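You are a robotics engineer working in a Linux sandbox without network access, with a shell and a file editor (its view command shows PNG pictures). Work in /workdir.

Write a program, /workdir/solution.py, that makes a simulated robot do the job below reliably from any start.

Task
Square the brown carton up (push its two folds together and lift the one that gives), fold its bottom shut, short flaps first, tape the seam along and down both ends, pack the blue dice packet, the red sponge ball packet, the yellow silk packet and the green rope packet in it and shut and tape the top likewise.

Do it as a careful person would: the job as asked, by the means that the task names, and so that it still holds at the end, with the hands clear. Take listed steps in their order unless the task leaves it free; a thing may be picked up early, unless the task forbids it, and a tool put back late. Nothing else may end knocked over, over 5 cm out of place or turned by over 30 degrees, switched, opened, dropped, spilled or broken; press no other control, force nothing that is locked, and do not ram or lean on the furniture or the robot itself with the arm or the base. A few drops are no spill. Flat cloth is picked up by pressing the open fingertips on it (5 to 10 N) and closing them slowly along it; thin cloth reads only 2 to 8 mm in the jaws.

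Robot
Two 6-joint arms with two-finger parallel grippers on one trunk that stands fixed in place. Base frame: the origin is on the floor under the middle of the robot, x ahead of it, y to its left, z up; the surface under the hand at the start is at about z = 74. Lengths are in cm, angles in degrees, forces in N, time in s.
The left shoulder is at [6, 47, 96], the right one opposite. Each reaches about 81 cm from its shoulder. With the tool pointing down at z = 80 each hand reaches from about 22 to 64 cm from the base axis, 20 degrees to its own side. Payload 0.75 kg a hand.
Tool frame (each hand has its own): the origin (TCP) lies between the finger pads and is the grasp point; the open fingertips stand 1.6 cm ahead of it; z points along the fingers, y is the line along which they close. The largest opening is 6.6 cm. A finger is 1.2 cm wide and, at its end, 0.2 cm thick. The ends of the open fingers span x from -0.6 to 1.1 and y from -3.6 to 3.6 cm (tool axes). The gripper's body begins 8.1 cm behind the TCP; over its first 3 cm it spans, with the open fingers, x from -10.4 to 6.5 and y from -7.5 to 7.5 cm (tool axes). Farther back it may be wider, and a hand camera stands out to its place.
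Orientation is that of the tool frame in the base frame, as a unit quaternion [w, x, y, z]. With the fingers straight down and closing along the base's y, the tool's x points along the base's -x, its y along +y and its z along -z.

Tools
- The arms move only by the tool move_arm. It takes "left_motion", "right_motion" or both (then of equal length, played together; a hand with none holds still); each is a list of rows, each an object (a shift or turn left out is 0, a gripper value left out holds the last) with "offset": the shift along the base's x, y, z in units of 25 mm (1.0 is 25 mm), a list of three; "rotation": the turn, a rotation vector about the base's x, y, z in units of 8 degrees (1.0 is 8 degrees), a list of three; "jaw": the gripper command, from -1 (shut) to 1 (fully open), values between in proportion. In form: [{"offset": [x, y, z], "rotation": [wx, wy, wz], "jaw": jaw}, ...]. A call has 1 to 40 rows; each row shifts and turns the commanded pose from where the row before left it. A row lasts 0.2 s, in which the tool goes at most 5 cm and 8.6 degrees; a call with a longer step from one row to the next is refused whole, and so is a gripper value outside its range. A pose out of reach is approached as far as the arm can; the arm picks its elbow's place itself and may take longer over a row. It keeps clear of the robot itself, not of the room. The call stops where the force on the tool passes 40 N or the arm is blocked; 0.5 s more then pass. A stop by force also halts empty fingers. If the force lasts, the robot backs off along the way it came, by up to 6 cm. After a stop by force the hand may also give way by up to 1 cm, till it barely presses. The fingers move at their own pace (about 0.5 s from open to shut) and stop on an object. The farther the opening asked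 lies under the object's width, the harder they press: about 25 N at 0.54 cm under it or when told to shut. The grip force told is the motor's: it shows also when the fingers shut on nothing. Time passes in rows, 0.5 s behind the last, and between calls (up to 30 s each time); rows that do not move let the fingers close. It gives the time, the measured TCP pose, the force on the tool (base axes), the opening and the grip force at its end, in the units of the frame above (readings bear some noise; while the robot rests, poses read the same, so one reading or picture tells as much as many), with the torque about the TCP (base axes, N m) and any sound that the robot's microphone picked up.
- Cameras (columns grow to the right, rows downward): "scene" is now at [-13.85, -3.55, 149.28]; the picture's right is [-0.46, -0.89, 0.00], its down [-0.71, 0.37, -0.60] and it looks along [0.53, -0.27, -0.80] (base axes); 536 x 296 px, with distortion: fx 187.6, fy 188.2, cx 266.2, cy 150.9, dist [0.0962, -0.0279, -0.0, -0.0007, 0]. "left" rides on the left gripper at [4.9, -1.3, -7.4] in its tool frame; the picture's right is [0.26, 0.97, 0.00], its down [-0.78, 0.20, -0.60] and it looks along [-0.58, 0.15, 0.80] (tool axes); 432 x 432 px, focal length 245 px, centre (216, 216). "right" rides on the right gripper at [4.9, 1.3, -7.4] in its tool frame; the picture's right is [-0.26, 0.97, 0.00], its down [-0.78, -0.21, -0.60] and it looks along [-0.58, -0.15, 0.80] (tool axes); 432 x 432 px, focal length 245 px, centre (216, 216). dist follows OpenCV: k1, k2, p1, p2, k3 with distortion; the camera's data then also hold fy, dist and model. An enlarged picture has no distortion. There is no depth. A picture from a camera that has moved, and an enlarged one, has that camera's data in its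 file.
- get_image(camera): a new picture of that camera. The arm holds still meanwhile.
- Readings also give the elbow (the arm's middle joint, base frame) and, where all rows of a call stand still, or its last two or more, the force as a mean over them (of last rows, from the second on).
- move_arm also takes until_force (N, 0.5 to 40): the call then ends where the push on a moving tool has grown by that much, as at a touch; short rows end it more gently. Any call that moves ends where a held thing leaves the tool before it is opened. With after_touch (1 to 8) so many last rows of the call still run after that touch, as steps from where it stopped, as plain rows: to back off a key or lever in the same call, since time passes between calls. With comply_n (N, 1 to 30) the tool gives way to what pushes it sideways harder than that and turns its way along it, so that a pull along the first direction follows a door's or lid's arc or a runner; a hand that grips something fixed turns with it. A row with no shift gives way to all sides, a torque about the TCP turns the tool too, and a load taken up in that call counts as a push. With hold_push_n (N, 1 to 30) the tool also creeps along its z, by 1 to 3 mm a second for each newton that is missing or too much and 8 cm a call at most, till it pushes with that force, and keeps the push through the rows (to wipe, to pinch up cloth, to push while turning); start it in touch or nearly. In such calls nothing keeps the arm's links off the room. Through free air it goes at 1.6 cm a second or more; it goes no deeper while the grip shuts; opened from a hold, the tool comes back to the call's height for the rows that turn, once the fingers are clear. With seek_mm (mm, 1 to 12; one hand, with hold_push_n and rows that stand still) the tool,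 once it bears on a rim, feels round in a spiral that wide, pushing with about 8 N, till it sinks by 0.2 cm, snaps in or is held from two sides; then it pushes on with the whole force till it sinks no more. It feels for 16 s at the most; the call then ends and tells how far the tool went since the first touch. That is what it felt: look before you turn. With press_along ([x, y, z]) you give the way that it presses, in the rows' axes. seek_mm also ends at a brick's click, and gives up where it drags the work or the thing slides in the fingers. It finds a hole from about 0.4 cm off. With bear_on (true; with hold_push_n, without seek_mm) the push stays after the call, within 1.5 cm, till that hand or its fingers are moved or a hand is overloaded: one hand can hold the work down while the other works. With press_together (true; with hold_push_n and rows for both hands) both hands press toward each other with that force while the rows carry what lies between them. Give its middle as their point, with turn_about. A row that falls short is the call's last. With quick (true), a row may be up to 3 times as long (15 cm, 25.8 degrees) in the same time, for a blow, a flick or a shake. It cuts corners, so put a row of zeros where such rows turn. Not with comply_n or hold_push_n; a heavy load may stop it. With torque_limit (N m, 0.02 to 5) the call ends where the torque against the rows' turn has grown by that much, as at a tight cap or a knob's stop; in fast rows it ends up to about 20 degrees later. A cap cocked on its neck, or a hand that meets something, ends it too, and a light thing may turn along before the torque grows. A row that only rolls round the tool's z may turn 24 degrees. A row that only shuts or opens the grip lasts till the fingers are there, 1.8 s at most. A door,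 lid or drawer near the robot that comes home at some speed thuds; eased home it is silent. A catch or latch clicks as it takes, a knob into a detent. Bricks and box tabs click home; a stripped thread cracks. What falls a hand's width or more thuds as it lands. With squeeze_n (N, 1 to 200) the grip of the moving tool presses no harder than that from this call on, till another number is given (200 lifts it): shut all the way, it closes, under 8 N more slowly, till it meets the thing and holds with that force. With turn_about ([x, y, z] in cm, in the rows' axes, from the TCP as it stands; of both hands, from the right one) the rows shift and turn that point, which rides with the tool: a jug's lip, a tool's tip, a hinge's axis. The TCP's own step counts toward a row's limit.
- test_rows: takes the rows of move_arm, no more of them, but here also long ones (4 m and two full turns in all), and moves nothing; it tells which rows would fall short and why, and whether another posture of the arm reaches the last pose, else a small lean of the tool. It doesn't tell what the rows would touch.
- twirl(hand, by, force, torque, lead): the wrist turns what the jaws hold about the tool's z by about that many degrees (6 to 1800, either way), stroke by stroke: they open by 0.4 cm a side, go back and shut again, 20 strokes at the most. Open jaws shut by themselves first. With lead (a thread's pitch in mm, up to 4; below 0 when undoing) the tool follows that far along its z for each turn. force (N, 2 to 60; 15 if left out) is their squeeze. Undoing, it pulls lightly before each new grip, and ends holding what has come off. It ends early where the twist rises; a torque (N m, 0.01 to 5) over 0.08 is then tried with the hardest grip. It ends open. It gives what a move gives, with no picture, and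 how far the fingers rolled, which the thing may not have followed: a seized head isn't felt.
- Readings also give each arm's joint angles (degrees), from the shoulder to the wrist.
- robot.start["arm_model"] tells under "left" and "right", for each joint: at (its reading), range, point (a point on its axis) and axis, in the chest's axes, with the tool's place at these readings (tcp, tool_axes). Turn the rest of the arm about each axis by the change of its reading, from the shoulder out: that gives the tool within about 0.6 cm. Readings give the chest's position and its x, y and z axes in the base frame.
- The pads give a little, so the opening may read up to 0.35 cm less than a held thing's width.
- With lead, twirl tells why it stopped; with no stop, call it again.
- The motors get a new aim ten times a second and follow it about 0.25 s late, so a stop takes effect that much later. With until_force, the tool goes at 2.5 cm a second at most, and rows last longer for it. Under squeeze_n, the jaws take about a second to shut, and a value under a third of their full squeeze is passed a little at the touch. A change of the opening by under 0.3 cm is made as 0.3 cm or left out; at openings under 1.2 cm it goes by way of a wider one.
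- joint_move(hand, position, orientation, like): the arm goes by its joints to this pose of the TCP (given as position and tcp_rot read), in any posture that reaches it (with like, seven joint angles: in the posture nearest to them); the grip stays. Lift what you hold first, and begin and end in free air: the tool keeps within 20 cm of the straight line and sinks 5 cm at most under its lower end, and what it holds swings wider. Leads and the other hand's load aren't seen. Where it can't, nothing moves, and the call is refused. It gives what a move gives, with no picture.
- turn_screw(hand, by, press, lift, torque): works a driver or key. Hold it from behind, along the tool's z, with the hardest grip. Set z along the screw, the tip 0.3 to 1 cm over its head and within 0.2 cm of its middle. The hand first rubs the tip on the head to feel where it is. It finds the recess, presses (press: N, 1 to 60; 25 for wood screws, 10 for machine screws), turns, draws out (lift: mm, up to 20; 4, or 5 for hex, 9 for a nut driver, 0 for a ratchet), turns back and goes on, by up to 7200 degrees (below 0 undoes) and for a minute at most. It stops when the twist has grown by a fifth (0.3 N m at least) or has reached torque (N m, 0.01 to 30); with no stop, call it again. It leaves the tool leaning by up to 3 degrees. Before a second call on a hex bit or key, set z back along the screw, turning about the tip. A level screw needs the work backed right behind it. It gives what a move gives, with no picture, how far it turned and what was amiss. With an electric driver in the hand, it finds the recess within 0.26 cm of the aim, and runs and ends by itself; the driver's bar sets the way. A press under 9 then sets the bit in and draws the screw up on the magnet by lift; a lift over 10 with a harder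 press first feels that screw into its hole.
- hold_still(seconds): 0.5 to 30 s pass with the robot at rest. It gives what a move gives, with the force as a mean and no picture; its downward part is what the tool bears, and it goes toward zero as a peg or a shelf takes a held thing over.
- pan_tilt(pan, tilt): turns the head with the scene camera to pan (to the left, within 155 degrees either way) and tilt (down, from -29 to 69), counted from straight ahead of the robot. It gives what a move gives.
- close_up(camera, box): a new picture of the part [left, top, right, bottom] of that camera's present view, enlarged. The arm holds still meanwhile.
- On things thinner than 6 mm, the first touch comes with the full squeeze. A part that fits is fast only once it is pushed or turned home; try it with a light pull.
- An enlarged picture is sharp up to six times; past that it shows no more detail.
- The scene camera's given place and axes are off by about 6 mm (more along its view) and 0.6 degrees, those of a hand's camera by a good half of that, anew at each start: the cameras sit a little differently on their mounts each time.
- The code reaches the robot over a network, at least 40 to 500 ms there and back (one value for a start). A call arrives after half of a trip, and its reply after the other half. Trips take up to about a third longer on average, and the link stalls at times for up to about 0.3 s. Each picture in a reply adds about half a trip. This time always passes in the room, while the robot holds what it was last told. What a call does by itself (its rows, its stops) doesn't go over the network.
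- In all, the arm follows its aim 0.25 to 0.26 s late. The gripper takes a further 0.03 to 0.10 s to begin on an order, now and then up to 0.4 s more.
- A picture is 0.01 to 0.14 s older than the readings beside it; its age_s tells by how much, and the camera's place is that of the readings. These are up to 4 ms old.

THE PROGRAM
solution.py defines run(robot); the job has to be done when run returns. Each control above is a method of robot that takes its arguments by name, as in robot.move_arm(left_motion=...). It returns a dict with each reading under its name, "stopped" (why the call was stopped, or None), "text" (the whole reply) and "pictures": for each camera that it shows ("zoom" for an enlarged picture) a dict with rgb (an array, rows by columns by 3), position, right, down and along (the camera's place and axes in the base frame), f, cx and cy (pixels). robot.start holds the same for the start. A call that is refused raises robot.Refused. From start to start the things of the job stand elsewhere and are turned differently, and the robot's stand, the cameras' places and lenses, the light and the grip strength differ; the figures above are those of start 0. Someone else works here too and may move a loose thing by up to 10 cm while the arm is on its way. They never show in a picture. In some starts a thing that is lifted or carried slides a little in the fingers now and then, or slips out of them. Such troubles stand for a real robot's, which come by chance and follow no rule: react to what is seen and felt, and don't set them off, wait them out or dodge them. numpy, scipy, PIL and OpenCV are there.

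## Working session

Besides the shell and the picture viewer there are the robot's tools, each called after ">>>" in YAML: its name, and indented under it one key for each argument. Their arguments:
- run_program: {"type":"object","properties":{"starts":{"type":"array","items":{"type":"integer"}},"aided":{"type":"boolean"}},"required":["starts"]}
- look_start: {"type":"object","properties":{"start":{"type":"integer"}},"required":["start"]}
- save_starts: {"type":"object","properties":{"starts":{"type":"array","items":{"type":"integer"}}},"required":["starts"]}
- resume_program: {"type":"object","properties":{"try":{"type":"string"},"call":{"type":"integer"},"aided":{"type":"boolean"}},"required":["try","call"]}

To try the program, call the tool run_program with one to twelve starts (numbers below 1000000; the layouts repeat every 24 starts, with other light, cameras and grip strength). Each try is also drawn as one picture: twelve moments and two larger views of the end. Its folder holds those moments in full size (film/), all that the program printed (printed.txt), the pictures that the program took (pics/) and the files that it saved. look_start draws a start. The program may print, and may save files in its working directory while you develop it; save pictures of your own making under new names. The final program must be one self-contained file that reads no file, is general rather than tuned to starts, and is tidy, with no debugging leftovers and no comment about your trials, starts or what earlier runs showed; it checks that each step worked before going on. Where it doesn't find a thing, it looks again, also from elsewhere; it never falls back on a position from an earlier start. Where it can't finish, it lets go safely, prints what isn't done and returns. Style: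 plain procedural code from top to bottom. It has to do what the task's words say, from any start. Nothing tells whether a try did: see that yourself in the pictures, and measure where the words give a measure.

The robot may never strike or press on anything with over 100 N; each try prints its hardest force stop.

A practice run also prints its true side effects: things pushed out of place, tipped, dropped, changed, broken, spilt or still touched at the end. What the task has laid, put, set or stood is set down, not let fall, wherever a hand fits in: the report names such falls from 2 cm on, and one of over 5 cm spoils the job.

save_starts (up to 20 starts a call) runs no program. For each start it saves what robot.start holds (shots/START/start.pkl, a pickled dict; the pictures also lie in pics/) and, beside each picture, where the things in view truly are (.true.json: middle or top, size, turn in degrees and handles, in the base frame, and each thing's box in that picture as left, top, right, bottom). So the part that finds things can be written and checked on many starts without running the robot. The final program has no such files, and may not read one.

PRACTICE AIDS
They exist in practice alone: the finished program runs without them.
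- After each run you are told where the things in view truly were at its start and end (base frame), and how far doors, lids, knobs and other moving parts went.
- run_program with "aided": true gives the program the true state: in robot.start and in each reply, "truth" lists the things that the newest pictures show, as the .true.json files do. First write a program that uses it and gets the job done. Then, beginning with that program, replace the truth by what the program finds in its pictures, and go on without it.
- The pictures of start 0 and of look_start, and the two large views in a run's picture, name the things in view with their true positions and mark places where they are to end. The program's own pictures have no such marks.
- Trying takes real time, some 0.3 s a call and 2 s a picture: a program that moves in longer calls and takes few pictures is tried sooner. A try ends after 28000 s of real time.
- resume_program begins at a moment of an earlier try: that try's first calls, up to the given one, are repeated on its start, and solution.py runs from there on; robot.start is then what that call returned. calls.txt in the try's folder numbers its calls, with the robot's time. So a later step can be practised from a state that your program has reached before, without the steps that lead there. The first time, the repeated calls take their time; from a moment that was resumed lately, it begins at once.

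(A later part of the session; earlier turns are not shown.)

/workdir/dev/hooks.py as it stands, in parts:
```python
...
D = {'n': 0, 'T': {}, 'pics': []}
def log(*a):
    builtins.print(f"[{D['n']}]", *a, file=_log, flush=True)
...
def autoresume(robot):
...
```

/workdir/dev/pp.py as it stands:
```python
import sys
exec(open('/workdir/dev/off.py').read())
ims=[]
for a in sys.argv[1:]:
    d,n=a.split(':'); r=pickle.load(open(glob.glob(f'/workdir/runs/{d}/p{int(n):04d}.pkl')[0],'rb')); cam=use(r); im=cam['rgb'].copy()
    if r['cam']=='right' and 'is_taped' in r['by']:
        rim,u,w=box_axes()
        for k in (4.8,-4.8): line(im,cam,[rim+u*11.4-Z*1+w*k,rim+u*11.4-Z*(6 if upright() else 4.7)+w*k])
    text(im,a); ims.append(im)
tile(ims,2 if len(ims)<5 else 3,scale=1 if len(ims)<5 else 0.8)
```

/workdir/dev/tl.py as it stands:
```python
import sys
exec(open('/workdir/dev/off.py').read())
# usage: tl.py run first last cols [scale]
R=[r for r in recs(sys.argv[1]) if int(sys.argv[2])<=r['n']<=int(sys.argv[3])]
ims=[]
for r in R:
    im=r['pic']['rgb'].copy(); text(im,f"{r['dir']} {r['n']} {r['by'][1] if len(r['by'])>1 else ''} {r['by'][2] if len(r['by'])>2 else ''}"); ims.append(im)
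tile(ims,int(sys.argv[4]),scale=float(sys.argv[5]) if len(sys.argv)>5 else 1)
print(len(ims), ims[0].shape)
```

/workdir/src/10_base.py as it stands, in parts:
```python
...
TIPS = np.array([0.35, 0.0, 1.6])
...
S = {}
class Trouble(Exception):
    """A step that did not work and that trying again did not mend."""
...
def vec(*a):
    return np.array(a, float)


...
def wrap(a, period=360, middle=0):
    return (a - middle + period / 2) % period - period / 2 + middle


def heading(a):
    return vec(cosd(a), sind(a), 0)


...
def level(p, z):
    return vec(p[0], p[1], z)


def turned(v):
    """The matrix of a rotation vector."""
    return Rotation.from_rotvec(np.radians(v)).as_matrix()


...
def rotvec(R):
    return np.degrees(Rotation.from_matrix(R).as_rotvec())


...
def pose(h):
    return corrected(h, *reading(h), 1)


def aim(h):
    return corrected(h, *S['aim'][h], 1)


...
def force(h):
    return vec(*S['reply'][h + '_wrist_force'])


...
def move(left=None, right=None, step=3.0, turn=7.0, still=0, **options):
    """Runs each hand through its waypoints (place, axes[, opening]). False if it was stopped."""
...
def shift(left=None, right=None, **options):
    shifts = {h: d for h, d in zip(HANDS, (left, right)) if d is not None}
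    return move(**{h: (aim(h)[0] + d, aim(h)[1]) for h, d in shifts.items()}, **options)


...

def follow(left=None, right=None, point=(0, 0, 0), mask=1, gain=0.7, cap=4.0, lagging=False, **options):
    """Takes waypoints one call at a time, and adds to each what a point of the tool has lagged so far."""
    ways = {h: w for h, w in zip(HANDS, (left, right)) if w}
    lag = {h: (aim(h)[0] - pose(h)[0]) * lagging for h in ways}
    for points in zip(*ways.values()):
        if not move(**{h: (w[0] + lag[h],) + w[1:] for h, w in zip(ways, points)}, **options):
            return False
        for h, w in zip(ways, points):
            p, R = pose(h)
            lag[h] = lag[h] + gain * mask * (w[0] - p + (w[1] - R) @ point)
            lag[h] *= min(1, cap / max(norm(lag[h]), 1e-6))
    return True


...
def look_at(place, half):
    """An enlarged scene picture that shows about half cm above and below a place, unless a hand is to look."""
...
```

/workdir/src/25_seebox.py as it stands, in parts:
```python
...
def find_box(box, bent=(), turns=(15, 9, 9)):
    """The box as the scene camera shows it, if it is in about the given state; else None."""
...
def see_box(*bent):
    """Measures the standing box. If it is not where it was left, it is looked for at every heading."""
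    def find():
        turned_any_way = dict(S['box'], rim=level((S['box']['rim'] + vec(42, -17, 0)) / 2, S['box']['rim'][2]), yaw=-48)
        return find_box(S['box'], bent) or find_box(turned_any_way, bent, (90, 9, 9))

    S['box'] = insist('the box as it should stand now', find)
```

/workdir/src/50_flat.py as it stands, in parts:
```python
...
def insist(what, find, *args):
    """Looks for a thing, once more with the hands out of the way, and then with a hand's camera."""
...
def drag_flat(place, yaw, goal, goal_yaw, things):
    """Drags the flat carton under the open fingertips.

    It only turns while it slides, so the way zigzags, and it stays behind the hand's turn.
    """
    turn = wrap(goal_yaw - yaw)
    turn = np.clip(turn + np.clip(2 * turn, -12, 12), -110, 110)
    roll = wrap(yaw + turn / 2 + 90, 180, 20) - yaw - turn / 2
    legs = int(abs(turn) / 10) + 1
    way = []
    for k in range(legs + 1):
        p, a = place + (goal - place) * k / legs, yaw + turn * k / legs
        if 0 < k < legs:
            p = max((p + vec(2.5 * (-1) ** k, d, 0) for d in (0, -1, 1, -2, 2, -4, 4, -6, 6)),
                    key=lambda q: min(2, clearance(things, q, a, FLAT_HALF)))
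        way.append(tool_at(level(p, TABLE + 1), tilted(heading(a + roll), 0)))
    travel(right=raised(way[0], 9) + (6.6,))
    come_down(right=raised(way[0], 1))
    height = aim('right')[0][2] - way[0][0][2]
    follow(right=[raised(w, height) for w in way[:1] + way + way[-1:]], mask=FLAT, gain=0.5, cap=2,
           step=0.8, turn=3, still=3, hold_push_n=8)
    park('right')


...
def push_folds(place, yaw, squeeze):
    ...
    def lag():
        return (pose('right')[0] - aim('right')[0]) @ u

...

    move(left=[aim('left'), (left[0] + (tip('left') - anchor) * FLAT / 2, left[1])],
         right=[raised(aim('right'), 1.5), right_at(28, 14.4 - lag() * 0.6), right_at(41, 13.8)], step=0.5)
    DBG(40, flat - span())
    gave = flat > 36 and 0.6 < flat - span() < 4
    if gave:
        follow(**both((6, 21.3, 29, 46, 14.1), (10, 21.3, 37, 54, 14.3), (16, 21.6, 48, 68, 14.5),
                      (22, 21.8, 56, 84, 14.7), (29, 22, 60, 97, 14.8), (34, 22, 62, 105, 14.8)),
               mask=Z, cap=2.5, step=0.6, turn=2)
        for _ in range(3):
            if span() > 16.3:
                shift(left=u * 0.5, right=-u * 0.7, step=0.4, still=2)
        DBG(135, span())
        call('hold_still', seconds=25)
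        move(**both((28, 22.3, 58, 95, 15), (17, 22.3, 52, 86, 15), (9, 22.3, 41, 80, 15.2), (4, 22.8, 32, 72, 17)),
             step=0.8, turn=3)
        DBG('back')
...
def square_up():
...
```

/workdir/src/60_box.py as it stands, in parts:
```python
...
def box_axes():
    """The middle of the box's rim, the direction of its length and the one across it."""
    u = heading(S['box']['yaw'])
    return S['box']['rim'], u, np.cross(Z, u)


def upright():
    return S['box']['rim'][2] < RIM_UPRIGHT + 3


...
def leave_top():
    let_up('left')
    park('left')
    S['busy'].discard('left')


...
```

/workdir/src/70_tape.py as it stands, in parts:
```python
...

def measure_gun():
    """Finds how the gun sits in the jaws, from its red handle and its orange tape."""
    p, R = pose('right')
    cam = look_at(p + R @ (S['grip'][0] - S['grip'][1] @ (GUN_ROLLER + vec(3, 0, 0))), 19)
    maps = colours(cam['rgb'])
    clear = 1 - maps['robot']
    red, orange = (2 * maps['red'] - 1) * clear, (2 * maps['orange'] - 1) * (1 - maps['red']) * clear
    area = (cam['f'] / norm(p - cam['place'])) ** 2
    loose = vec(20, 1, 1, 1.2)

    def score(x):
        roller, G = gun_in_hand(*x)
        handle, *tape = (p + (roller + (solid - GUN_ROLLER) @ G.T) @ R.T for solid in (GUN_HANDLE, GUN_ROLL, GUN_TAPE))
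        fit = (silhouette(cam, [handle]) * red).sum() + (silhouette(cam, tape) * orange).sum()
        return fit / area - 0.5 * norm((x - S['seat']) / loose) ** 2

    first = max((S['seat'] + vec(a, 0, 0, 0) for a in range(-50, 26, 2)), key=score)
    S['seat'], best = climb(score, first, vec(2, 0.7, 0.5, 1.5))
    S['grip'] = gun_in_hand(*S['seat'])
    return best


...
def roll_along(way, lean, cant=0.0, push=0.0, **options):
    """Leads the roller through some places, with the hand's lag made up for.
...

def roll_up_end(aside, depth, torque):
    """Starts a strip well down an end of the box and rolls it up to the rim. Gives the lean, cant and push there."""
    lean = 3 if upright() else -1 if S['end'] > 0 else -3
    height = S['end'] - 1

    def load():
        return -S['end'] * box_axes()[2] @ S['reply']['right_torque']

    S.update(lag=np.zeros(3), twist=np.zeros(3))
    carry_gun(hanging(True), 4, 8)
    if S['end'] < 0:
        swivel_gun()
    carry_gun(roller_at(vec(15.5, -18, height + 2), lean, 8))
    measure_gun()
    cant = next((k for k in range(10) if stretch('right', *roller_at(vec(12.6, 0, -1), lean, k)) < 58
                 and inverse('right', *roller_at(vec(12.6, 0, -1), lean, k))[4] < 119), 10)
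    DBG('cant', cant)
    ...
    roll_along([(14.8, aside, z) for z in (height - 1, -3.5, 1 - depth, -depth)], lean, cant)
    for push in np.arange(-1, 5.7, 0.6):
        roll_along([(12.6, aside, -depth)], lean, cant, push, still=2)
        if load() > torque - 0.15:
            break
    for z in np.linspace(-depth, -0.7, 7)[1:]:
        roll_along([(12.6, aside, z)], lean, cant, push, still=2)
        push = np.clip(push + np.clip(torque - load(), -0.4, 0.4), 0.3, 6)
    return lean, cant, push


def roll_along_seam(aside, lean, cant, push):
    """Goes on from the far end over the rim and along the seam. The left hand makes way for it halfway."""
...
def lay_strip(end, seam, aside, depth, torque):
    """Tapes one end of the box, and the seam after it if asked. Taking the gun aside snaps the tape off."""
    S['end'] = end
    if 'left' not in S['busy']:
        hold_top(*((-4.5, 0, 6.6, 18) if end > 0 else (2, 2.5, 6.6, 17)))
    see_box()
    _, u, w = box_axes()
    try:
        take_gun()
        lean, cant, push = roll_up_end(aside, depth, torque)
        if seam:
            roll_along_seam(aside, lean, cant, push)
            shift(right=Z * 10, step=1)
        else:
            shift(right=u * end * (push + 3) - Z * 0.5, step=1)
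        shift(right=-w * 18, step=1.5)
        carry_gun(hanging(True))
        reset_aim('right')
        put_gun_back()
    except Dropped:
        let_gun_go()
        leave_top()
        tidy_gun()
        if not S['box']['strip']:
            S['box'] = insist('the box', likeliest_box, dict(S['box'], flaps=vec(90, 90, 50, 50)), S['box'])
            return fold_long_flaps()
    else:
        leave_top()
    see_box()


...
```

```bash
cd /workdir && sed 's/  */ /g; s/\[ /[/g' runs/152_start33/log.txt | grep -v "  A " | cut -c1-210 | awk '/pressed/{p=1} p||/flat/' | head -40; python3 dev/tl.py '152*' 150 185 4 0.5
```

```text
[89] flat [48. -29.4 74.7] 270 err [0. 0.1] 0
[107] flat [35. -30.1 74.7] 261 err [-0.2 0.1] 0
[127] flat [34.4 -30. 74.7] 265 err [-0.1 0.1] 0
[148] pressed [38.4, 1.7] t=219.9 | l p[36.8 -10.9 75.9] e[0.3 0.1 0.5] a0.4 F[-7.3 12.6 3.4] g0.0 | r p[32.8 -51.7 76.2] e[-0.1 -1.7 0. ] a2.5 F[-2. -15.2 8.5] g2.05
[149] A bbf=0 btf=0 bw=178 fbf=0 ftf=0 lbf=0 ltf=0 lw=2 rbf=-0 [35.3, -22.8, 74.2] -95.0 0
[151] r[32.6 -49.6 76.3] F[6 -3 -10] [35.2, -22.7, 74.6] -96.0 2
[153] r[32.7 -49.5 76.5] F[8 -9 -8] [35.3, -22.7, 74.7] -95.0 3
[155] r[32.9 -49.4 76.7] F[6 -12 -6] [35.4, -22.7, 74.7] -95.0 3
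[157] r[32.9 -49.2 76.9] F[7 -15 -6] [35.6, -22.5, 74.8] -96.0 3
[159] r[33.1 -49. 77. ] F[6 -18 -5] lw=5 [35.8, -22.3, 74.6] -96.0 2
[161] r[33.2 -48.6 77.2] F[6 -18 -4] lw=11 [36.0, -22.1, 74.2] -96.0 0
[163] l[37.4 -10.9 74.5] F[-1 10 7] r[33.3 -48.4 77.4] F[7 -21 -3] lw=12 [36.2, -22.0, 74.2] -96.0 0
[165] l[37.4 -10.9 74.5] F[6 3 9] r[33.4 -48.3 77.5] F[4 -24 -2] lw=12 [36.2, -22.0, 74.2] -96.0 0
[167] l[37.5 -10.8 74.5] F[11 -1 9] r[33.6 -48.3 77.6] F[4 -28 -1] lw=13 [36.3, -22.0, 74.2] -96.0 0
[167] squeezed [1.9, 3.6] t=234.2 | l p[37.9 -10.2 75.9] e[2.9 1.8 0.5] a1.7 F[10.7 -0.8 9.4] g0.0 | r p[33.8 -48.9 79.1] e[0.5 -3.6 -0.3] a4.7 F[4.1 -28.4 -1. ] g1.63
[168] A bbf=0 btf=0 bw=167 fbf=0 ftf=0 lbf=0 ltf=0 lw=13 rbf=-0 [36.3, -22.0, 74.2] -96.0 0
[170] l[37.7 -10.7 74.5] F[-9 18 7] r[34.5 -47. 82.3] F[-1 -8 -7] lw=24 [36.7, -21.9, 74.8] -95.0 3
[170] 40 [2.3] t=238.4 | l p[38.1 -10. 75.9] e[1. 0.6 0.5] a0.7 F[-9.3 18.2 7.4] g0.0 | r p[34.8 -47.6 83.8] e[-0. -1.2 -0.6] a2.0 F[-0.9 -8. -6.6] g1.89
[171] A bbf=0 btf=0 bw=156 fbf=0 ftf=0 lbf=0 ltf=0 lw=24 rbf=-0 [36.7, -21.9, 74.8] -95.0 3
[173] l[39. -10.2 75.1] F[-10 19 -2] r[34.4 -46.3 83.4] F[-2 -7 -6] lw=24 [37.6, -21.3, 75.5] -97.0 4
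[174] STOP row 4 (left hand): at 40 N call move
[175] l[39.2 -9.9 74.8] F[-14 19 3] r[34.7 -46. 84.3] F[3 -2 4] lw=17 [37.8, -20.9, 76.1] -97.0 8
[177] l[39.7 -9.8 74.5] F[-15 23 4] r[34.8 -45.9 84.3] F[2 -6 5] lw=16 [38.2, -20.9, 76.0] -98.0 9
[179] l[39.9 -10. 74.5] F[-5 12 6] r[34.8 -45.5 84.2] F[3 -9 4] lw=24 [38.3, -21.0, 75.4] -98.0 6
[180] STOP row 4 (left hand): at 40 N call move
[181] l[40.2 -10.1 74.5] F[14 -18 -1] r[34.9 -45.5 84.1] F[2 -4 0] lw=28 [38.5, -21.2, 75.1] -98.0 5
[181] 135 [35.8] t=247.5 | l p[40.6 -9.4 75.9] e[0. 0. 0.] a0.0 F[14. -17.7 -0.8] g0.0 | r p[35.1 -46. 85.7] e[0. 0. 0.] a0.0 F[2.2 -4.4 -0.5] g1.92
[182] A bbf=0 btf=0 bw=152 fbf=0 ftf=0 lbf=0 ltf=0 lw=28 rbf=-0 [38.5, -21.2, 75.1] -98.0 5
[185] l[37.7 -10.3 76.7] F[-12 17 3] r[35.1 -40.3 89.9] F[9 1 -4] lw=45 [38.0, -22.5, 74.2] -102.0 0
[185] back t=280.4 | l p[38.1 -9.5 78.1] e[0.2 0.1 0.7] a0.5 F[-12.4 16.8 2.8] g0.0 | r p[35.4 -40.8 91.4] e[0.2 0.4 -0.3] a0.7 F[8.6 1.3 -4.2] g1.98
[186] A bbf=0 btf=0 bw=135 fbf=0 ftf=1 lbf=0 ltf=0 lw=45 rbf=-0 [38.0, -22.5, 74.2] -102.0 0
[188] l[37.4 -7.7 75.9] F[14 -20 -7] r[35. -42.3 90. ] F[11 1 -2] lw=45 [38.0, -22.5, 74.2] -102.0 0
[190] l[38.7 -0.2 88.6] F[12 -12 -2] r[34.3 -45.2 92.6] F[2 -1 -8] lw=45 [38.0, -22.5, 74.2] -102.0 0
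[192] push_folds 25 [36.4 -23.2 74. ]
[193] box [36.7 -27.3 81.8] -102 fit 0.74 -0 skew 42/44 [0 1 4 0] [0 1 4 0] wall 45
[193] #### ck stand t=290.8
19 (294, 536, 3)
```

View /workdir/view/a.png

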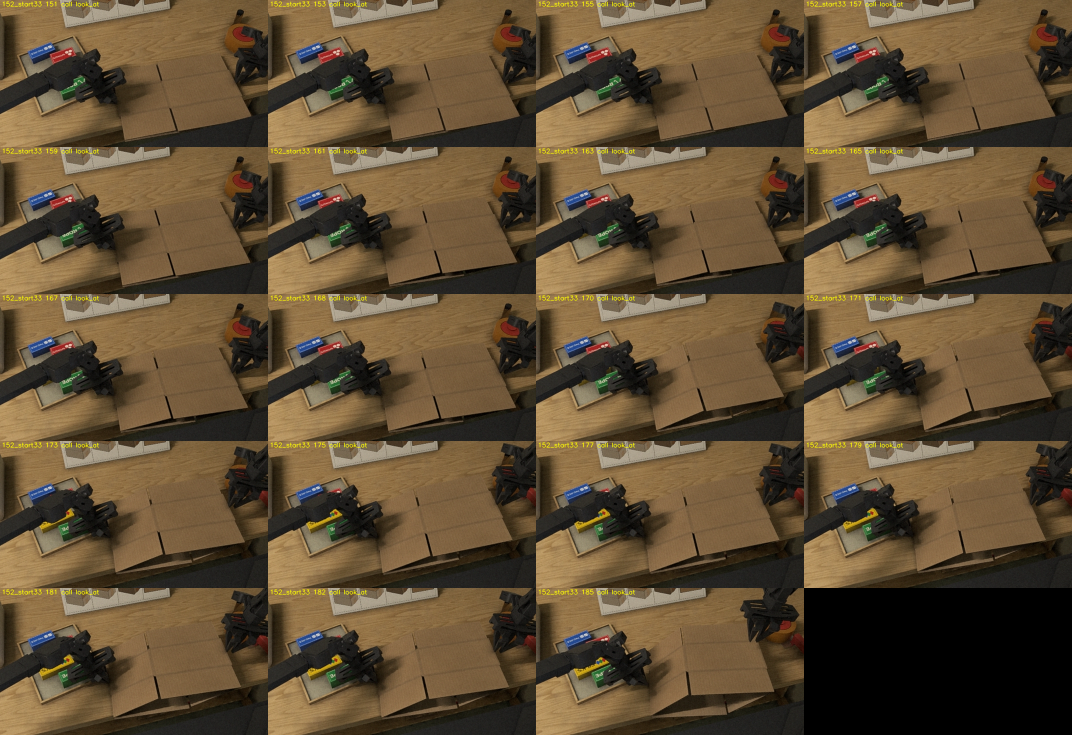

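```bash
cd /workdir && cat mk.sh; cat dev/f4.py | head -40; cat > dev/x1.py <<'E'
_follow = follow
def follow(left=None, right=None, **k):
    if k.get('cap') == 2.5 and left:
        def fine(way, start):
            out = []; a = start
            for b in way[:3]:
                out += [(a[0] + (b[0] - a[0]) * t, turned(rotvec(b[1] @ a[1].T) * t) @ a[1]) for t in (0.34, 0.67, 1)]; a = b
            return out
        for l, r in zip(fine(left, aim('left')), fine(right, aim('right'))):
            ok = move(left=l, right=r, step=0.6, turn=2)
            p, R = pose('left'); look_at(vec(38, -8, 78), 12)
            g = D['T']['green rope packet']
            log('aim tip', l[0] + l[1] @ TIPS, 'tip', p + R @ TIPS, 'rot', rotvec(R @ l[1].T), 'F', force('left'), 'T', vec(*S['reply']['left_torque']), 'q', vec(*S['reply']['left_joint angles']), g['centre'], D['T']['brown carton left wall']['now'], 'Fr', force('right'))
            if not ok: log(S['reply']['stopped'])
        raise Trouble('end')
    return _follow(left=left, right=right, **k)
def run(robot):
    autoresume(robot); D['stage'] = 'square'
    try: square_up()
    except Trouble: pass
E
./mk.sh dev/x1.py
```

```text
#!/bin/bash
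cd /workdir; cat src/*.py dev/hooks.py "$@" > solution.py; (cd /tmp && python3 -c "exec(open('/workdir/solution.py').read())") && echo built

def s_cal(): calibrate()
def s_survey(): survey()
def s_room(): make_room()
def s_square(): square_up()
def s_stand(): D['at']=level(work_place(ACROSS),86); stand_up()
def s_short(): D['at']=S['box']['rim']; fold_short_flaps()
def s_tuck(): D['at']=S['box']['rim']; tuck_short_flaps()
def s_long(): D['at']=S['box']['rim']; fold_long_flaps()
def s_tape(): D['at']=S['box']['rim']; tape_seam()
def s_flip(): D['at']=level(S['box']['rim'],87); turn_over()
def s_flare(): spread_long_flaps()
def s_pack(): pack(); tr('packet')
s_short2,s_tuck2,s_long2,s_tape2=s_short,s_tuck,s_long,s_tape
def s_home(): slide_gun(*S['gun home'])
STEPS=['cal','survey','room','square','stand','short','tuck','long','tape','flip','flare','pack','short2','tuck2','long2','tape2','home']
built
```

>>> resume_program:
  try: "151_start33"
  call: 87
  aided: true

```text
start 33: the program ran to its end; ended at 251 s after 76 calls; force stops 2, the hardest at 40 N; side effects: post carton back is still touched; post carton left is still touched; picture: runs/153_start33/film.png
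truly, at the start (base frame, cm): blue dice packet middle [61.9, 8.3, 76.0], turned 106.0 degrees; brown carton inside top [43.5, -22.0, 81.8], turned -90.0 degrees; red sponge ball packet middle [56.8, 1.5, 76.5], turned 101.0 degrees; yellow silk packet middle [49.2, 4.8, 75.8], turned 105.0 degrees; green rope packet middle [44.1, -0.5, 76.3], turned 100.0 degrees; brown carton back wall middle [48.0, -37.0, 75.1], turned to 178.0 degrees (shut 90.0, open 0.0); brown carton back bottom flap middle [39.1, -37.0, 75.1], turned to 0.0 degrees (shut 90.0, open 0.0); brown carton front bottom flap middle [39.1, -22.0, 74.2], turned to 0.0 degrees (shut 90.0, open 0.0); brown carton left bottom flap middle [39.5, -18.5, 74.8], turned to 0.0 degrees (shut 90.0, open 0.0); brown carton left wall middle [48.0, -18.5, 74.8], turned to 2.0 degrees (shut 90.0, open 0.0); brown carton back top flap middle [56.9, -37.0, 75.1], turned to 0.0 degrees (shut 90.0, open 0.0); brown carton front top flap middle [56.9, -22.0, 74.2], turned to 0.0 degrees (shut 90.0, open 0.0); brown carton left top flap middle [56.5, -18.5, 74.8], turned to 0.0 degrees (shut 90.0, open 0.0); red tape gun middle [56.0, -58.0, 76.9], turned 10.0 degrees; carton leaflet middle [84.0, -22.0, 87.3], turned -90.0 degrees; stock tray middle [53.2, 3.7, 74.6], turned 103.0 degrees
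truly, at the end (base frame, cm): brown carton middle [37.9, -22.4, 75.8], turned -98.0 degrees; blue dice packet middle [61.9, 8.3, 76.0], turned 106.0 degrees; red sponge ball packet middle [56.8, 1.5, 76.5], turned 101.0 degrees; yellow silk packet middle [49.2, 4.8, 75.8], turned 105.0 degrees; green rope packet middle [43.9, -0.8, 76.3], turned 101.0 degrees; brown carton left wall middle [38.9, -15.5, 84.0], turned to 65.9 degrees (shut 90.0, open 0.0); brown carton right wall middle [35.7, -37.3, 80.6], turned to 65.9 degrees (shut 90.0, open 0.0); brown carton left top flap middle [47.3, -16.7, 84.0], turned to 0.0 degrees (shut 90.0, open 0.0); brown carton left bottom flap middle [30.5, -14.2, 84.0], turned to 0.0 degrees (shut 90.0, open 0.0); brown carton right top flap middle [44.1, -38.6, 80.6], turned to -0.0 degrees (shut 90.0, open 0.0); brown carton back wall middle [36.7, -30.4, 88.8], turned to 114.1 degrees (shut 90.0, open 0.0); brown carton right bottom flap middle [27.3, -36.1, 80.6], turned to -0.0 degrees (shut 90.0, open 0.0); brown carton front top flap middle [46.7, -23.7, 75.8], turned to 0.6 degrees (shut 90.0, open 0.0); brown carton back top flap middle [45.5, -31.7, 88.8], turned to 0.0 degrees (shut 90.0, open 0.0); brown carton back bottom flap middle [27.9, -29.1, 88.8], turned to 0.0 degrees (shut 90.0, open 0.0); brown carton front bottom flap middle [29.1, -21.1, 75.8], turned to 0.1 degrees (shut 90.0, open 0.0)
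truly, parts that move: brown carton back wall turns from 90 (shut) to 0 (open) degrees: 178 at the start, 114.1 to 178 on the way, 114.1 at the end; brown carton back bottom flap turns from 90 (shut) to 0 (open) degrees: 0 at the start, 0 to 0 on the way, 0 at the end; brown carton front bottom flap turns from 90 (shut) to 0 (open) degrees: 0 at the start, 0 to 0.1 on the way, 0.1 at the end; brown carton left bottom flap turns from 90 (shut) to 0 (open) degrees: 0 at the start, 0 to 0 on the way, 0 at the end; brown carton left wall turns from 90 (shut) to 0 (open) degrees: 2 at the start, 2 to 65.9 on the way, 65.9 at the end; brown carton back top flap turns from 90 (shut) to 0 (open) degrees: 0 at the start, 0 to 0 on the way, 0 at the end; brown carton front top flap turns from 90 (shut) to 0 (open) degrees: 0 at the start, 0 to 0.6 on the way, 0.6 at the end; brown carton left top flap turns from 90 (shut) to 0 (open) degrees: 0 at the start, 0 to 0 on the way, 0 at the end
```

```bash
cd /workdir && sed 's/  */ /g; s/\[ /[/g' runs/153_start33/log.txt | cut -c1-260 | tail -16; python3 dev/tl.py '153*' 140 185 3 0.66
```

```text
[118] flat [34.6 -30. 74.7] 263 err [-0.1 0. ] 0
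[128] touch left True tip z 74.44
[130] touch right True tip z 74.30
[146] STOP row 2 (left hand): at 40 N call move
[147] aim tip [38. -12.1 74.9] tip [40. -10.3 74.8] rot [1.9 -0.4 1.4] F [12.4 -12.7 -1.7] T [0.2 0.2 -0.1] q [52.9 69.6 0. 34.1 23.1 56.7 40.8] [44.1, -0.5, 76.3] 11.8 Fr [-0.7 0.4 0.8]
[147] stopped in row 2 (left hand): the force on the tool passed its limit at 40 N (the readings are from after the stop); the commanded pose is now the measured one
[148] STOP row 5 (left hand): at 40 N call move
[149] aim tip [38.3 -12.3 75.8] tip [40.8 -10.4 76.1] rot [1.1 -0.7 1.7] F [-6.6 10.1 0.6] T [-0.3 -0.2 0.1] q [52.1 69.3 0. 32.4 23.7 57.8 40.6] [44.1, -0.5, 76.3] 12.7 Fr [-3.1 -0.1 0.5]
[149] stopped in row 5 (left hand): the force on the tool passed its limit at 40 N (the readings are from after the stop); the commanded pose is now the measured one
[151] aim tip [38.5 -12.5 76.7] tip [40.6 -10.4 75.6] rot [1.5 -0.3 1.7] F [8. -1.2 -2.3] T [0.4 0. -0.2] q [52.1 69.5 0. 33.2 24.4 57.3 40.3] [44.1, -0.5, 76.3] 20.8 Fr [-1.9 -8.2 -6.6]
[153] aim tip [38.5 -12.5 77.2] tip [40.3 -10.5 74.7] rot [2.4 0.2 1.5] F [23.5 -21.3 -9.9] T [0.5 0. -0.3] q [51.9 69.2 0. 36.1 27.2 54.3 37.7] [44.1, -0.5, 76.3] 25.5 Fr [-1.1 -7.8 -5.8]
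[155] aim tip [38.5 -12.6 77.6] tip [40.2 -10.4 74.8] rot [2.7 0.6 1.6] F [24.5 -21.4 -12.3] T [0.6 0.1 -0.4] q [51.3 67.3 0. 40.8 31. 50.7 34.3] [44.1, -0.5, 76.3] 31.4 Fr [-0.9 -8.1 -5.9]
[157] aim tip [38.5 -12.7 78.1] tip [40. -10.8 75.2] rot [2.8 0.5 1.2] F [24.7 -22. -13.4] T [0.6 0. -0.4] q [51.1 66. 0. 43.5 34.5 48.5 31. ] [44.1, -0.7, 76.3] 42.2 Fr [0.1 -6.5 -5.1]
[159] aim tip [38.4 -12.8 78.9] tip [39.8 -11.2 76.3] rot [2.1 0.5 1.4] F [20.5 -17.1 -11.3] T [0.4 0.1 -0.3] q [50.6 63.5 0. 48.7 41.3 44.4 25. ] [43.9, -0.8, 76.3] 52.5 Fr [-1.9 -7.5 -3.4]
[161] aim tip [38.4 -12.9 79.6] tip [39.8 -11.3 77.1] rot [2.2 0.7 1. ] F [20.4 -14.5 -11.5] T [0.3 0.1 -0.4] q [49.9 62. 0. 51.7 47.5 42.7 19.3] [43.9, -0.8, 76.3] 59.1 Fr [-4.7 -9.2 0.3]
[163] aim tip [38.4 -12.9 80.4] tip [39.8 -11.4 77.8] rot [2. 0.8 1.4] F [18.6 -12.3 -10.3] T [0.3 0.1 -0.5] q [49.2 60.6 0. 55.3 55. 40.5 12.4] [43.9, -0.8, 76.3] 65.9 Fr [-5.7 -9. 3.1]
9 (294, 536, 3)
```

View /workdir/view/a.png

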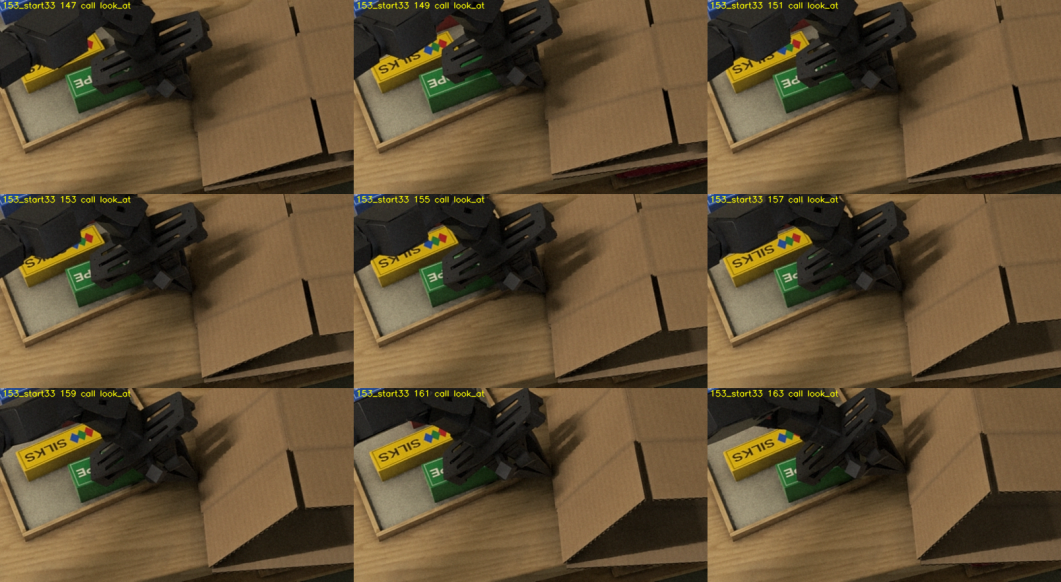

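```bash
cd /workdir && python3 - <<'E'
import re
def sub(f,a,b):
    s=open(f).read(); assert s.count(a)==1,(f,a,s.count(a)); open(f,'w').write(s.replace(a,b))
f='src/50_flat.py'
sub(f,'''    """Drags the flat carton under the open fingertips.

    It only turns while it slides, so the way zigzags, and it stays behind the hand's turn.
    """
    turn = wrap(goal_yaw - yaw)
    turn = np.clip(turn + np.clip(2 * turn, -12, 12), -110, 110)
''','''    """Drags the flat carton under the open fingertips. It only turns while it slides, so the way zigzags."""
    turn = np.clip(wrap(goal_yaw - yaw), -110, 110)
''')
sub(f,'''    legs = int(abs(turn) / 10) + 1
    way = []
    for k in range(legs + 1):
        p, a = place + (goal - place) * k / legs, yaw + turn * k / legs
        if 0 < k < legs:
''','''    legs = int(abs(turn) / 10) + 1
    last = legs + 3 * (abs(turn) > 5)
    way = []
    for k in range(last + 1):
        t = min(1, k / legs)
        p, a = place + (goal - place) * t, yaw + turn * t
        if 0 < k < last:
''')
sub(f,'''               mask=Z, cap=2.5, step=0.6, turn=2)''','''               mask=Z, cap=2.5, stops=3, step=0.6, turn=2)''')
f='src/10_base.py'
sub(f,'''def follow(left=None, right=None, point=(0, 0, 0), mask=1, gain=0.7, cap=4.0, lagging=False, **options):
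    """Takes waypoints one call at a time, and adds to each what a point of the tool has lagged so far."""''',
'''def follow(left=None, right=None, point=(0, 0, 0), mask=1, gain=0.7, cap=4.0, lagging=False, stops=0, **options):
    """Takes waypoints one call at a time, and adds to each what a point of the tool has lagged so far.

    In an outstretched arm friction alone can stop a call, so some stops may be allowed for.
    """''')
sub(f,'''        if not move(**{h: (w[0] + lag[h],) + w[1:] for h, w in zip(ways, points)}, **options):
            return False
''','''        if not move(**{h: (w[0] + lag[h],) + w[1:] for h, w in zip(ways, points)}, **options):
            stops -= 1
            if stops < 0:
                return False
            continue
''')
f='src/25_seebox.py'
sub(f,'''    """Measures the standing box. If it is not where it was left, it is looked for at every heading."""
    def find():
        turned_any_way = dict(S['box'], rim=level((S['box']['rim'] + vec(42, -17, 0)) / 2, S['box']['rim'][2]), yaw=-48)
        return find_box(S['box'], bent) or find_box(turned_any_way, bent, (90, 9, 9))

    S['box'] = insist('the box as it should stand now', find)
''','''    """Measures the standing box, some of whose flaps have been bent since it was last seen.

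    If it is not where it was left, it is looked for all over the work place, also with these flaps still up.
    """
    box = S['box']
    unbent = vec(*[0 if k in bent else angle for k, angle in enumerate(box['flaps'])])

    def guesses():
        yield find_box(box, bent)
        for place in (box['rim'], (38, -31), (38, -11), (50, -21)):
            fits = [find_box(dict(box, rim=level(place, box['rim'][2]), yaw=-48, flaps=flaps), bent, (90, 9, 9))
                    for flaps in ([box['flaps'], unbent] if bent else [unbent])]
            yield max(filter(None, fits), key=lambda found: found['fit'], default=None)

    S['box'] = insist('the box as it should stand now', lambda: next(filter(None, guesses()), None))
''')
f='src/70_tape.py'
sub(f,'''def roll_up_end(aside, depth, torque):
    """Starts a strip well down an end of the box and rolls it up to the rim. Gives the lean, cant and push there."""
    lean = 3 if upright() else -1 if S['end'] > 0 else -3
    height = S['end'] - 1

    def load():
        return -S['end'] * box_axes()[2] @ S['reply']['right_torque']

    S.update''','''def bring_gun(aside):
    """Holds the roller just off an end of the box. Gives the gun's lean and cant there."""
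    lean = 3 if upright() else -1 if S['end'] > 0 else -3
    height = S['end'] - 1
    S.update''')
sub(f,'''    measure_gun()
    roll_along([(14.8, aside, z) for z in (height - 1, -3.5, 1 - depth, -depth)], lean, cant)
''','''    measure_gun()
    return lean, cant


def roll_up_end(aside, depth, torque, lean, cant):
    """Starts a strip well down an end of the box and rolls it up to the rim. Gives the push there."""
    def load():
        return -S['end'] * box_axes()[2] @ S['reply']['right_torque']

    roll_along([(14.8, aside, z) for z in (S['end'] - 2, -3.5, 1 - depth, -depth)], lean, cant)
''')
sub(f,"    return lean, cant, push\n","    return push\n")
sub(f,'''    """Tapes one end of the box, and the seam after it if asked. Taking the gun aside snaps the tape off."""
''','''    """Tapes one end of the box, and the seam after it if asked. Taking the gun aside snaps the tape off.

    A gun that has slid out to the fingertips would fall at the first push, so it is laid down to be taken anew.
    """
''')
sub(f,'''        lean, cant, push = roll_up_end(aside, depth, torque)
        if seam:
            roll_along_seam(aside, lean, cant, push)
            shift(right=Z * 10, step=1)
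        else:
            shift(right=u * end * (push + 3) - Z * 0.5, step=1)
        shift(right=-w * 18, step=1.5)
''','''        stance = bring_gun(aside)
        firm = S['seat'][2] < 2
        if firm:
            push = roll_up_end(aside, depth, torque, *stance)
            if seam:
                roll_along_seam(aside, *stance, push)
            shift(right=Z * 10 if seam else u * end * (push + 3) - Z * 0.5, step=1)
        shift(right=-w * 18, step=1.5)
''')
sub(f,'''    else:
        leave_top()
    see_box()
''','''    else:
        if firm:
            leave_top()
    see_box()
''')
E
./go.sh end
```

```text
built
```

>>> resume_program:
  try: "151_start41"
  call: 1076
  aided: true

```text
start 41: the program ran to its end; ended at 2389 s after 308 calls; force stops 5, the hardest at 45 N; side effects: none; picture: runs/154_start41/film.png
truly, at the start (base frame, cm): brown carton middle [37.8, -18.2, 74.2], turned -62.0 degrees; blue dice packet middle [51.8, 14.4, 76.0], turned 105.0 degrees; brown carton inside top [33.9, -20.3, 81.8], turned -62.0 degrees; red sponge ball packet middle [46.5, 7.7, 76.5], turned 100.0 degrees; yellow silk packet middle [39.0, 11.2, 75.8], turned 104.0 degrees; green rope packet middle [33.8, 6.0, 76.3], turned 99.0 degrees; brown carton back bottom flap middle [37.2, -35.6, 75.1], turned to 0.0 degrees (shut 90.0, open 0.0); brown carton back wall middle [45.0, -31.4, 75.1], turned to 178.0 degrees (shut 90.0, open 0.0); stock tray middle [43.0, 10.0, 74.6], turned 102.0 degrees; brown carton back top flap middle [52.8, -27.2, 75.1], turned to 0.0 degrees (shut 90.0, open 0.0); brown carton front bottom flap middle [30.0, -22.4, 74.2], turned to 0.0 degrees (shut 90.0, open 0.0); brown carton left bottom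 flap middle [28.7, -19.2, 74.8], turned to 0.0 degrees (shut 90.0, open 0.0); brown carton left wall middle [36.2, -15.1, 74.8], turned to 2.0 degrees (shut 90.0, open 0.0); brown carton left top flap middle [43.6, -11.1, 74.8], turned to 0.0 degrees (shut 90.0, open 0.0); red tape gun middle [48.3, -54.0, 76.9], turned 5.0 degrees; brown carton front top flap middle [45.7, -14.0, 74.2], turned to 0.0 degrees (shut 90.0, open 0.0)
truly, at the end (base frame, cm): brown carton middle [38.2, -24.2, 79.2], turned 170.0 degrees; blue dice packet middle [45.3, -21.1, 76.1], turned 171.0 degrees; brown carton inside top [39.6, -16.6, 74.8], turned 170.0 degrees; red sponge ball packet middle [34.0, -12.3, 76.6], turned -15.0 degrees; yellow silk packet middle [45.5, -14.6, 75.9], turned 169.0 degrees; green rope packet middle [33.3, -19.2, 76.4], turned -9.0 degrees; red tape gun middle [48.4, -53.7, 76.9], turned 4.0 degrees; brown carton front top flap middle [38.9, -20.4, 84.3], turned to 89.9 degrees (shut 90.0, open 0.0); brown carton right top flap middle [32.6, -15.5, 83.9], turned to 90.0 degrees (shut 90.0, open 0.0); red t-shirt middle [59.4, 37.6, 79.0], its own corners (two of the hem, then the upper outer ends) [[55.1, 27.8, 74.6], [56.9, 31.0, 74.5], [63.4, 28.0, 77.4], [61.9, 28.0, 74.8]], the middle of its top edge [61.6, 43.4, 82.3], 12% lying open; brown carton left top flap middle [47.1, -17.9, 83.9], turned to 90.0 degrees (shut 90.0, open 0.0); brown carton right wall middle [28.9, -14.6, 79.2], turned to 91.8 degrees (shut 90.0, open 0.0); brown carton front bottom flap middle [38.9, -20.4, 74.2], turned to 90.0 degrees (shut 90.0, open 0.0); brown carton back top flap middle [40.8, -12.9, 84.3], turned to 90.3 degrees (shut 90.0, open 0.0); washing basket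 middle [60.0, 38.0, 78.2], turned 180.0 degrees
truly, parts that move: brown carton back bottom flap turns from 90 (shut) to 0 (open) degrees: 0 at the start, -6.6 to 90.6 on the way, 90 at the end; brown carton back wall turns from 90 (shut) to 0 (open) degrees: 178 at the start, 45 to 178 on the way, 88.2 at the end; brown carton back top flap turns from 90 (shut) to 0 (open) degrees: 0 at the start, -54.4 to 90.3 on the way, 90.3 at the end; brown carton front bottom flap turns from 90 (shut) to 0 (open) degrees: 0 at the start, -7.9 to 90.5 on the way, 90 at the end; brown carton left bottom flap turns from 90 (shut) to 0 (open) degrees: 0 at the start, -1.4 to 170.4 on the way, 89.7 at the end; brown carton left wall turns from 90 (shut) to 0 (open) degrees: 2 at the start, 2 to 135 on the way, 91.8 at the end; brown carton left top flap turns from 90 (shut) to 0 (open) degrees: 0 at the start, -1 to 146.5 on the way, 90 at the end; brown carton front top flap turns from 90 (shut) to 0 (open) degrees: 0 at the start, -62.6 to 90.3 on the way, 89.9 at the end
```

```bash
cd /workdir; sed 's/  */ /g; s/\[ /[/g' runs/154_start41/log.txt | cut -c1-200 | head -50
```

```text
[1076] 151_start41 tuck2 0.08
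[1096] box [41.1 -16. 84.3] -11 fit 0.90 err [0. 0.] -1 skew 1/1 [54 55 -27 -24] [53 56 -27 -23]
[1111] box [40.9 -16.3 84.3] -11 fit 0.94 err [-0.1 0.2] -0 skew 2/2 [88 50 -25 -25] [89 56 -25 -23]
[1126] box [39.7 -16.6 84.3] -10 fit 1.08 err [-0.2 0.1] 0 skew 2/2 [87 77 -25 -24] [89 81 -25 -23]
[1126] #### ck long2 t=1963.3
[1184] box [39.3 -16.6 84.3] -11 fit 0.43 err [-0.5 0.1] -1 skew 3/2 [90 90 89 91] [90 90 90 90]
[1185] box [39.3 -16.5 84.3] -10 fit 0.41 err [-0.5 0.2] -0 skew 4/2 [90 90 51 86] [90 90 90 90]
[1185] #### ck tape2 t=2039.0
[1186] box [39.4 -16.6 84.3] -11 fit 0.41 err [-0.4 0.1] -1 skew 1/2 [90 90 89 90] [90 90 90 90]
[1188] score 0.69 0
[1188] gun [45.5 -54.6 76.9] 12 err [-0.3 0.3] -1
[1192] gun near [45.4 -54.8 76.9] 13 err [-0.4 0.1] 0
[1204] seat [38. -0.4 0. -0.8] 76 true tilt 88 est 86.6
[1208] seat [38.4 -0.4 0.1 -1.1] 89 true tilt 92 est 88.3
[1222] >> heard: snap, rip
[1227] wall 1 -6:-0.0 -6:0.2 -6:0.3 -6:0.5 -6:0.6R -6:0.7 -6:0.7 -6:0.8 -6:0.9 -5:1.2RS -4:1.0 -3:1.0R -2:1.1 -2:1.0R -1:1.1 push 3.4
[1232] seat [39.3 -1. 0. -0.7] 68 true tilt 92 est 89.0
[1256] seat [37.8 -1. 0. 0.1] 64 true tilt 89 est 88.9
[1267] >> heard: snap
[1283] box [39.6 -16.5 84.3] -10 fit 0.69 err [-0.3 0.2] -0 skew 1/2 [90 90 90 91] [90 90 90 90]
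[1284] taped [22 23 23 22 23 23 22 23 24 22 23 23 23 23 23]
[1284] is_taped (1, True) True
[1289] taped [9 9 10 10 10 11 11 10 11 11 12 12 12 12 12 13 13 13 13 14 14 14 14 13 13]
[1289] is_taped (1, False) True
[1290] taped [-1 0 0 0 0 0 0 0 0 0 0 0 0 0 1 3 8 13 17 19 21 21 22 21 21]
[1290] is_taped (-1, False) False
[1301] box [39.6 -16.6 84.3] -11 fit 0.61 err [-0.3 0.1] -1 skew 1/2 [90 90 91 92] [90 90 90 90]
[1303] score 0.7 0
[1303] gun [46.3 -54.3 76.9] 12 err [-0.3 0.3] -1
[1307] gun near [47.2 -54.4 76.9] 12 err [0.6 0.2] -1
[1318] seat [67.1 0.4 -0.2 1.9] 88 true tilt 65 est 67.5
[1321] seat [75.6 0.1 0.3 2.4] 82 true tilt 75 est 77.1
[1325] seat [74.1 0.3 0.1 2.4] 53 true tilt 88 est 88.1
[1346] wall -1 -6:-0.1 -6:-0.1 -6:-0.1 -6:-0.1 -6:0.1 -6:0.3 -6:0.6 -6:0.6 -6:0.7 -6:0.8R -6:1.0 -5:1.0 -4:1.0R -3:1.2 -2:1.1R -2:1.3 -1:1.2 push 4.5
[1347] >> heard: snap
[1364] box [39.6 -16.5 84.3] -10 fit 0.68 err [-0.3 0.2] -0 skew 1/2 [90 90 90 92] [90 90 90 90]
[1365] taped [23 23 23 23 23 22 22 22 21 21 21 21 21 21 20 20 20 20 20 21 21 21 21 20 20]
[1365] is_taped (-1, False) True
[1365] #### ck home t=2363.3
[1367] score 0.68 0
[1367] gun [45.3 -54.6 76.9] 12 err [-0.3 0.4] -1
[1384] score 0.68 0
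[1384] gun [48.1 -53.4 76.9] 3 err [-0.3 0.3] -1
[1384] #### ck end t=2387.9
```

```bash
cd /workdir && python3 dev/pp.py 154_start41:1284 154_start41:1289 154_start41:1290 154_start41:1365; ls runs/154_start41/film; ls runs/154_start41/pics | tail -3
```

```text
00_0s.png
01_56s.png
02_133s.png
03_210s.png
04_328s.png
05_527s.png
06_814s.png
07_1011s.png
08_1248s.png
09_1535s.png
10_2116s.png
11_2389s.png
1456_zoom.png
1457_zoom.json
1457_zoom.pngTraceback (most recent call last):
  File "/workdir/dev/pp.py", line 5, in <module>
    d,n=a.split(':'); r=pickle.load(open(glob.glob(f'/workdir/runs/{d}/p{int(n):04d}.pkl')[0],'rb')); cam=use(r); im=cam['rgb'].copy()
                                         ~~~~~~~~~~~~~~~~~~~~~~~~~~~~~~~~~~~~~~~~~~~~~~~~~^^^
IndexError: list index out of range
```

View /workdir/view/a.png

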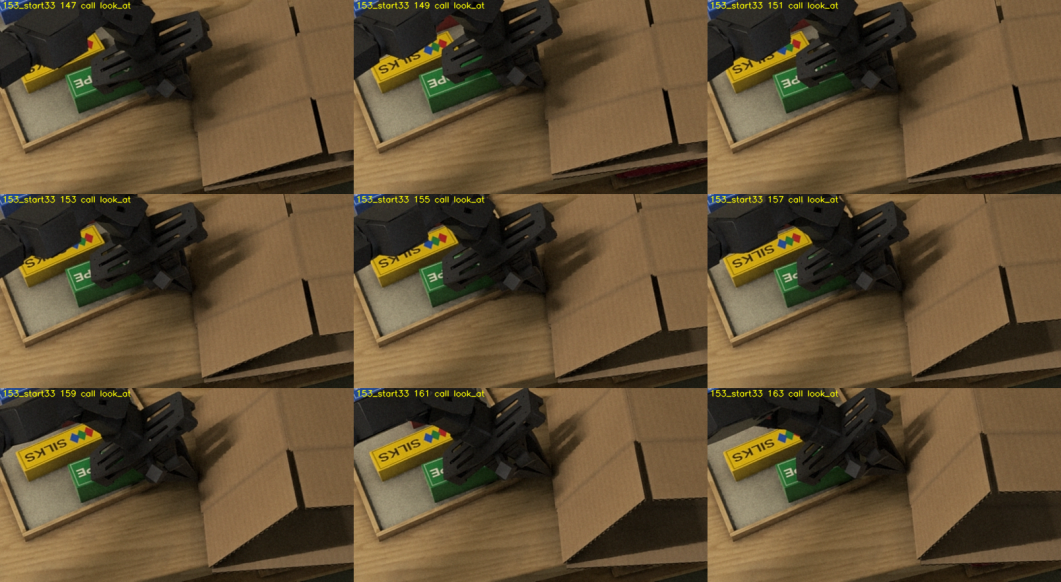

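View /workdir/runs/154_start41/film.png

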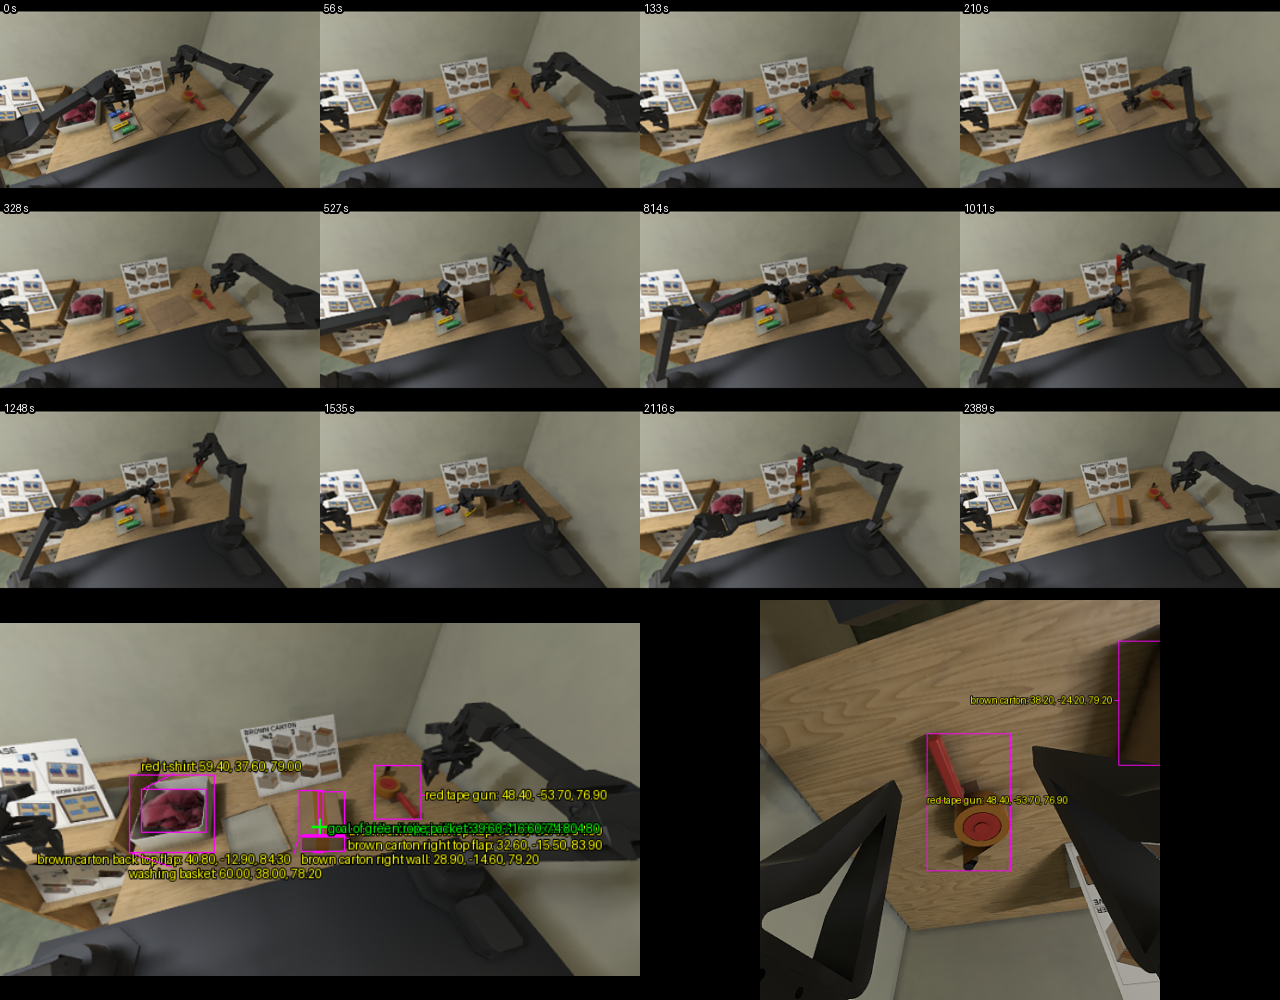

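```bash
cd /workdir && ls runs/154_start41/p12[89]*.pkl | tr '\n' ' '; python3 dev/pp.py 154_start41:1284 154_start41:1286 154_start41:1290 154_start41:1365
```

```text
runs/154_start41/p1283.pkl runs/154_start41/p1284.pkl runs/154_start41/p1286.pkl runs/154_start41/p1290.pkl 
```

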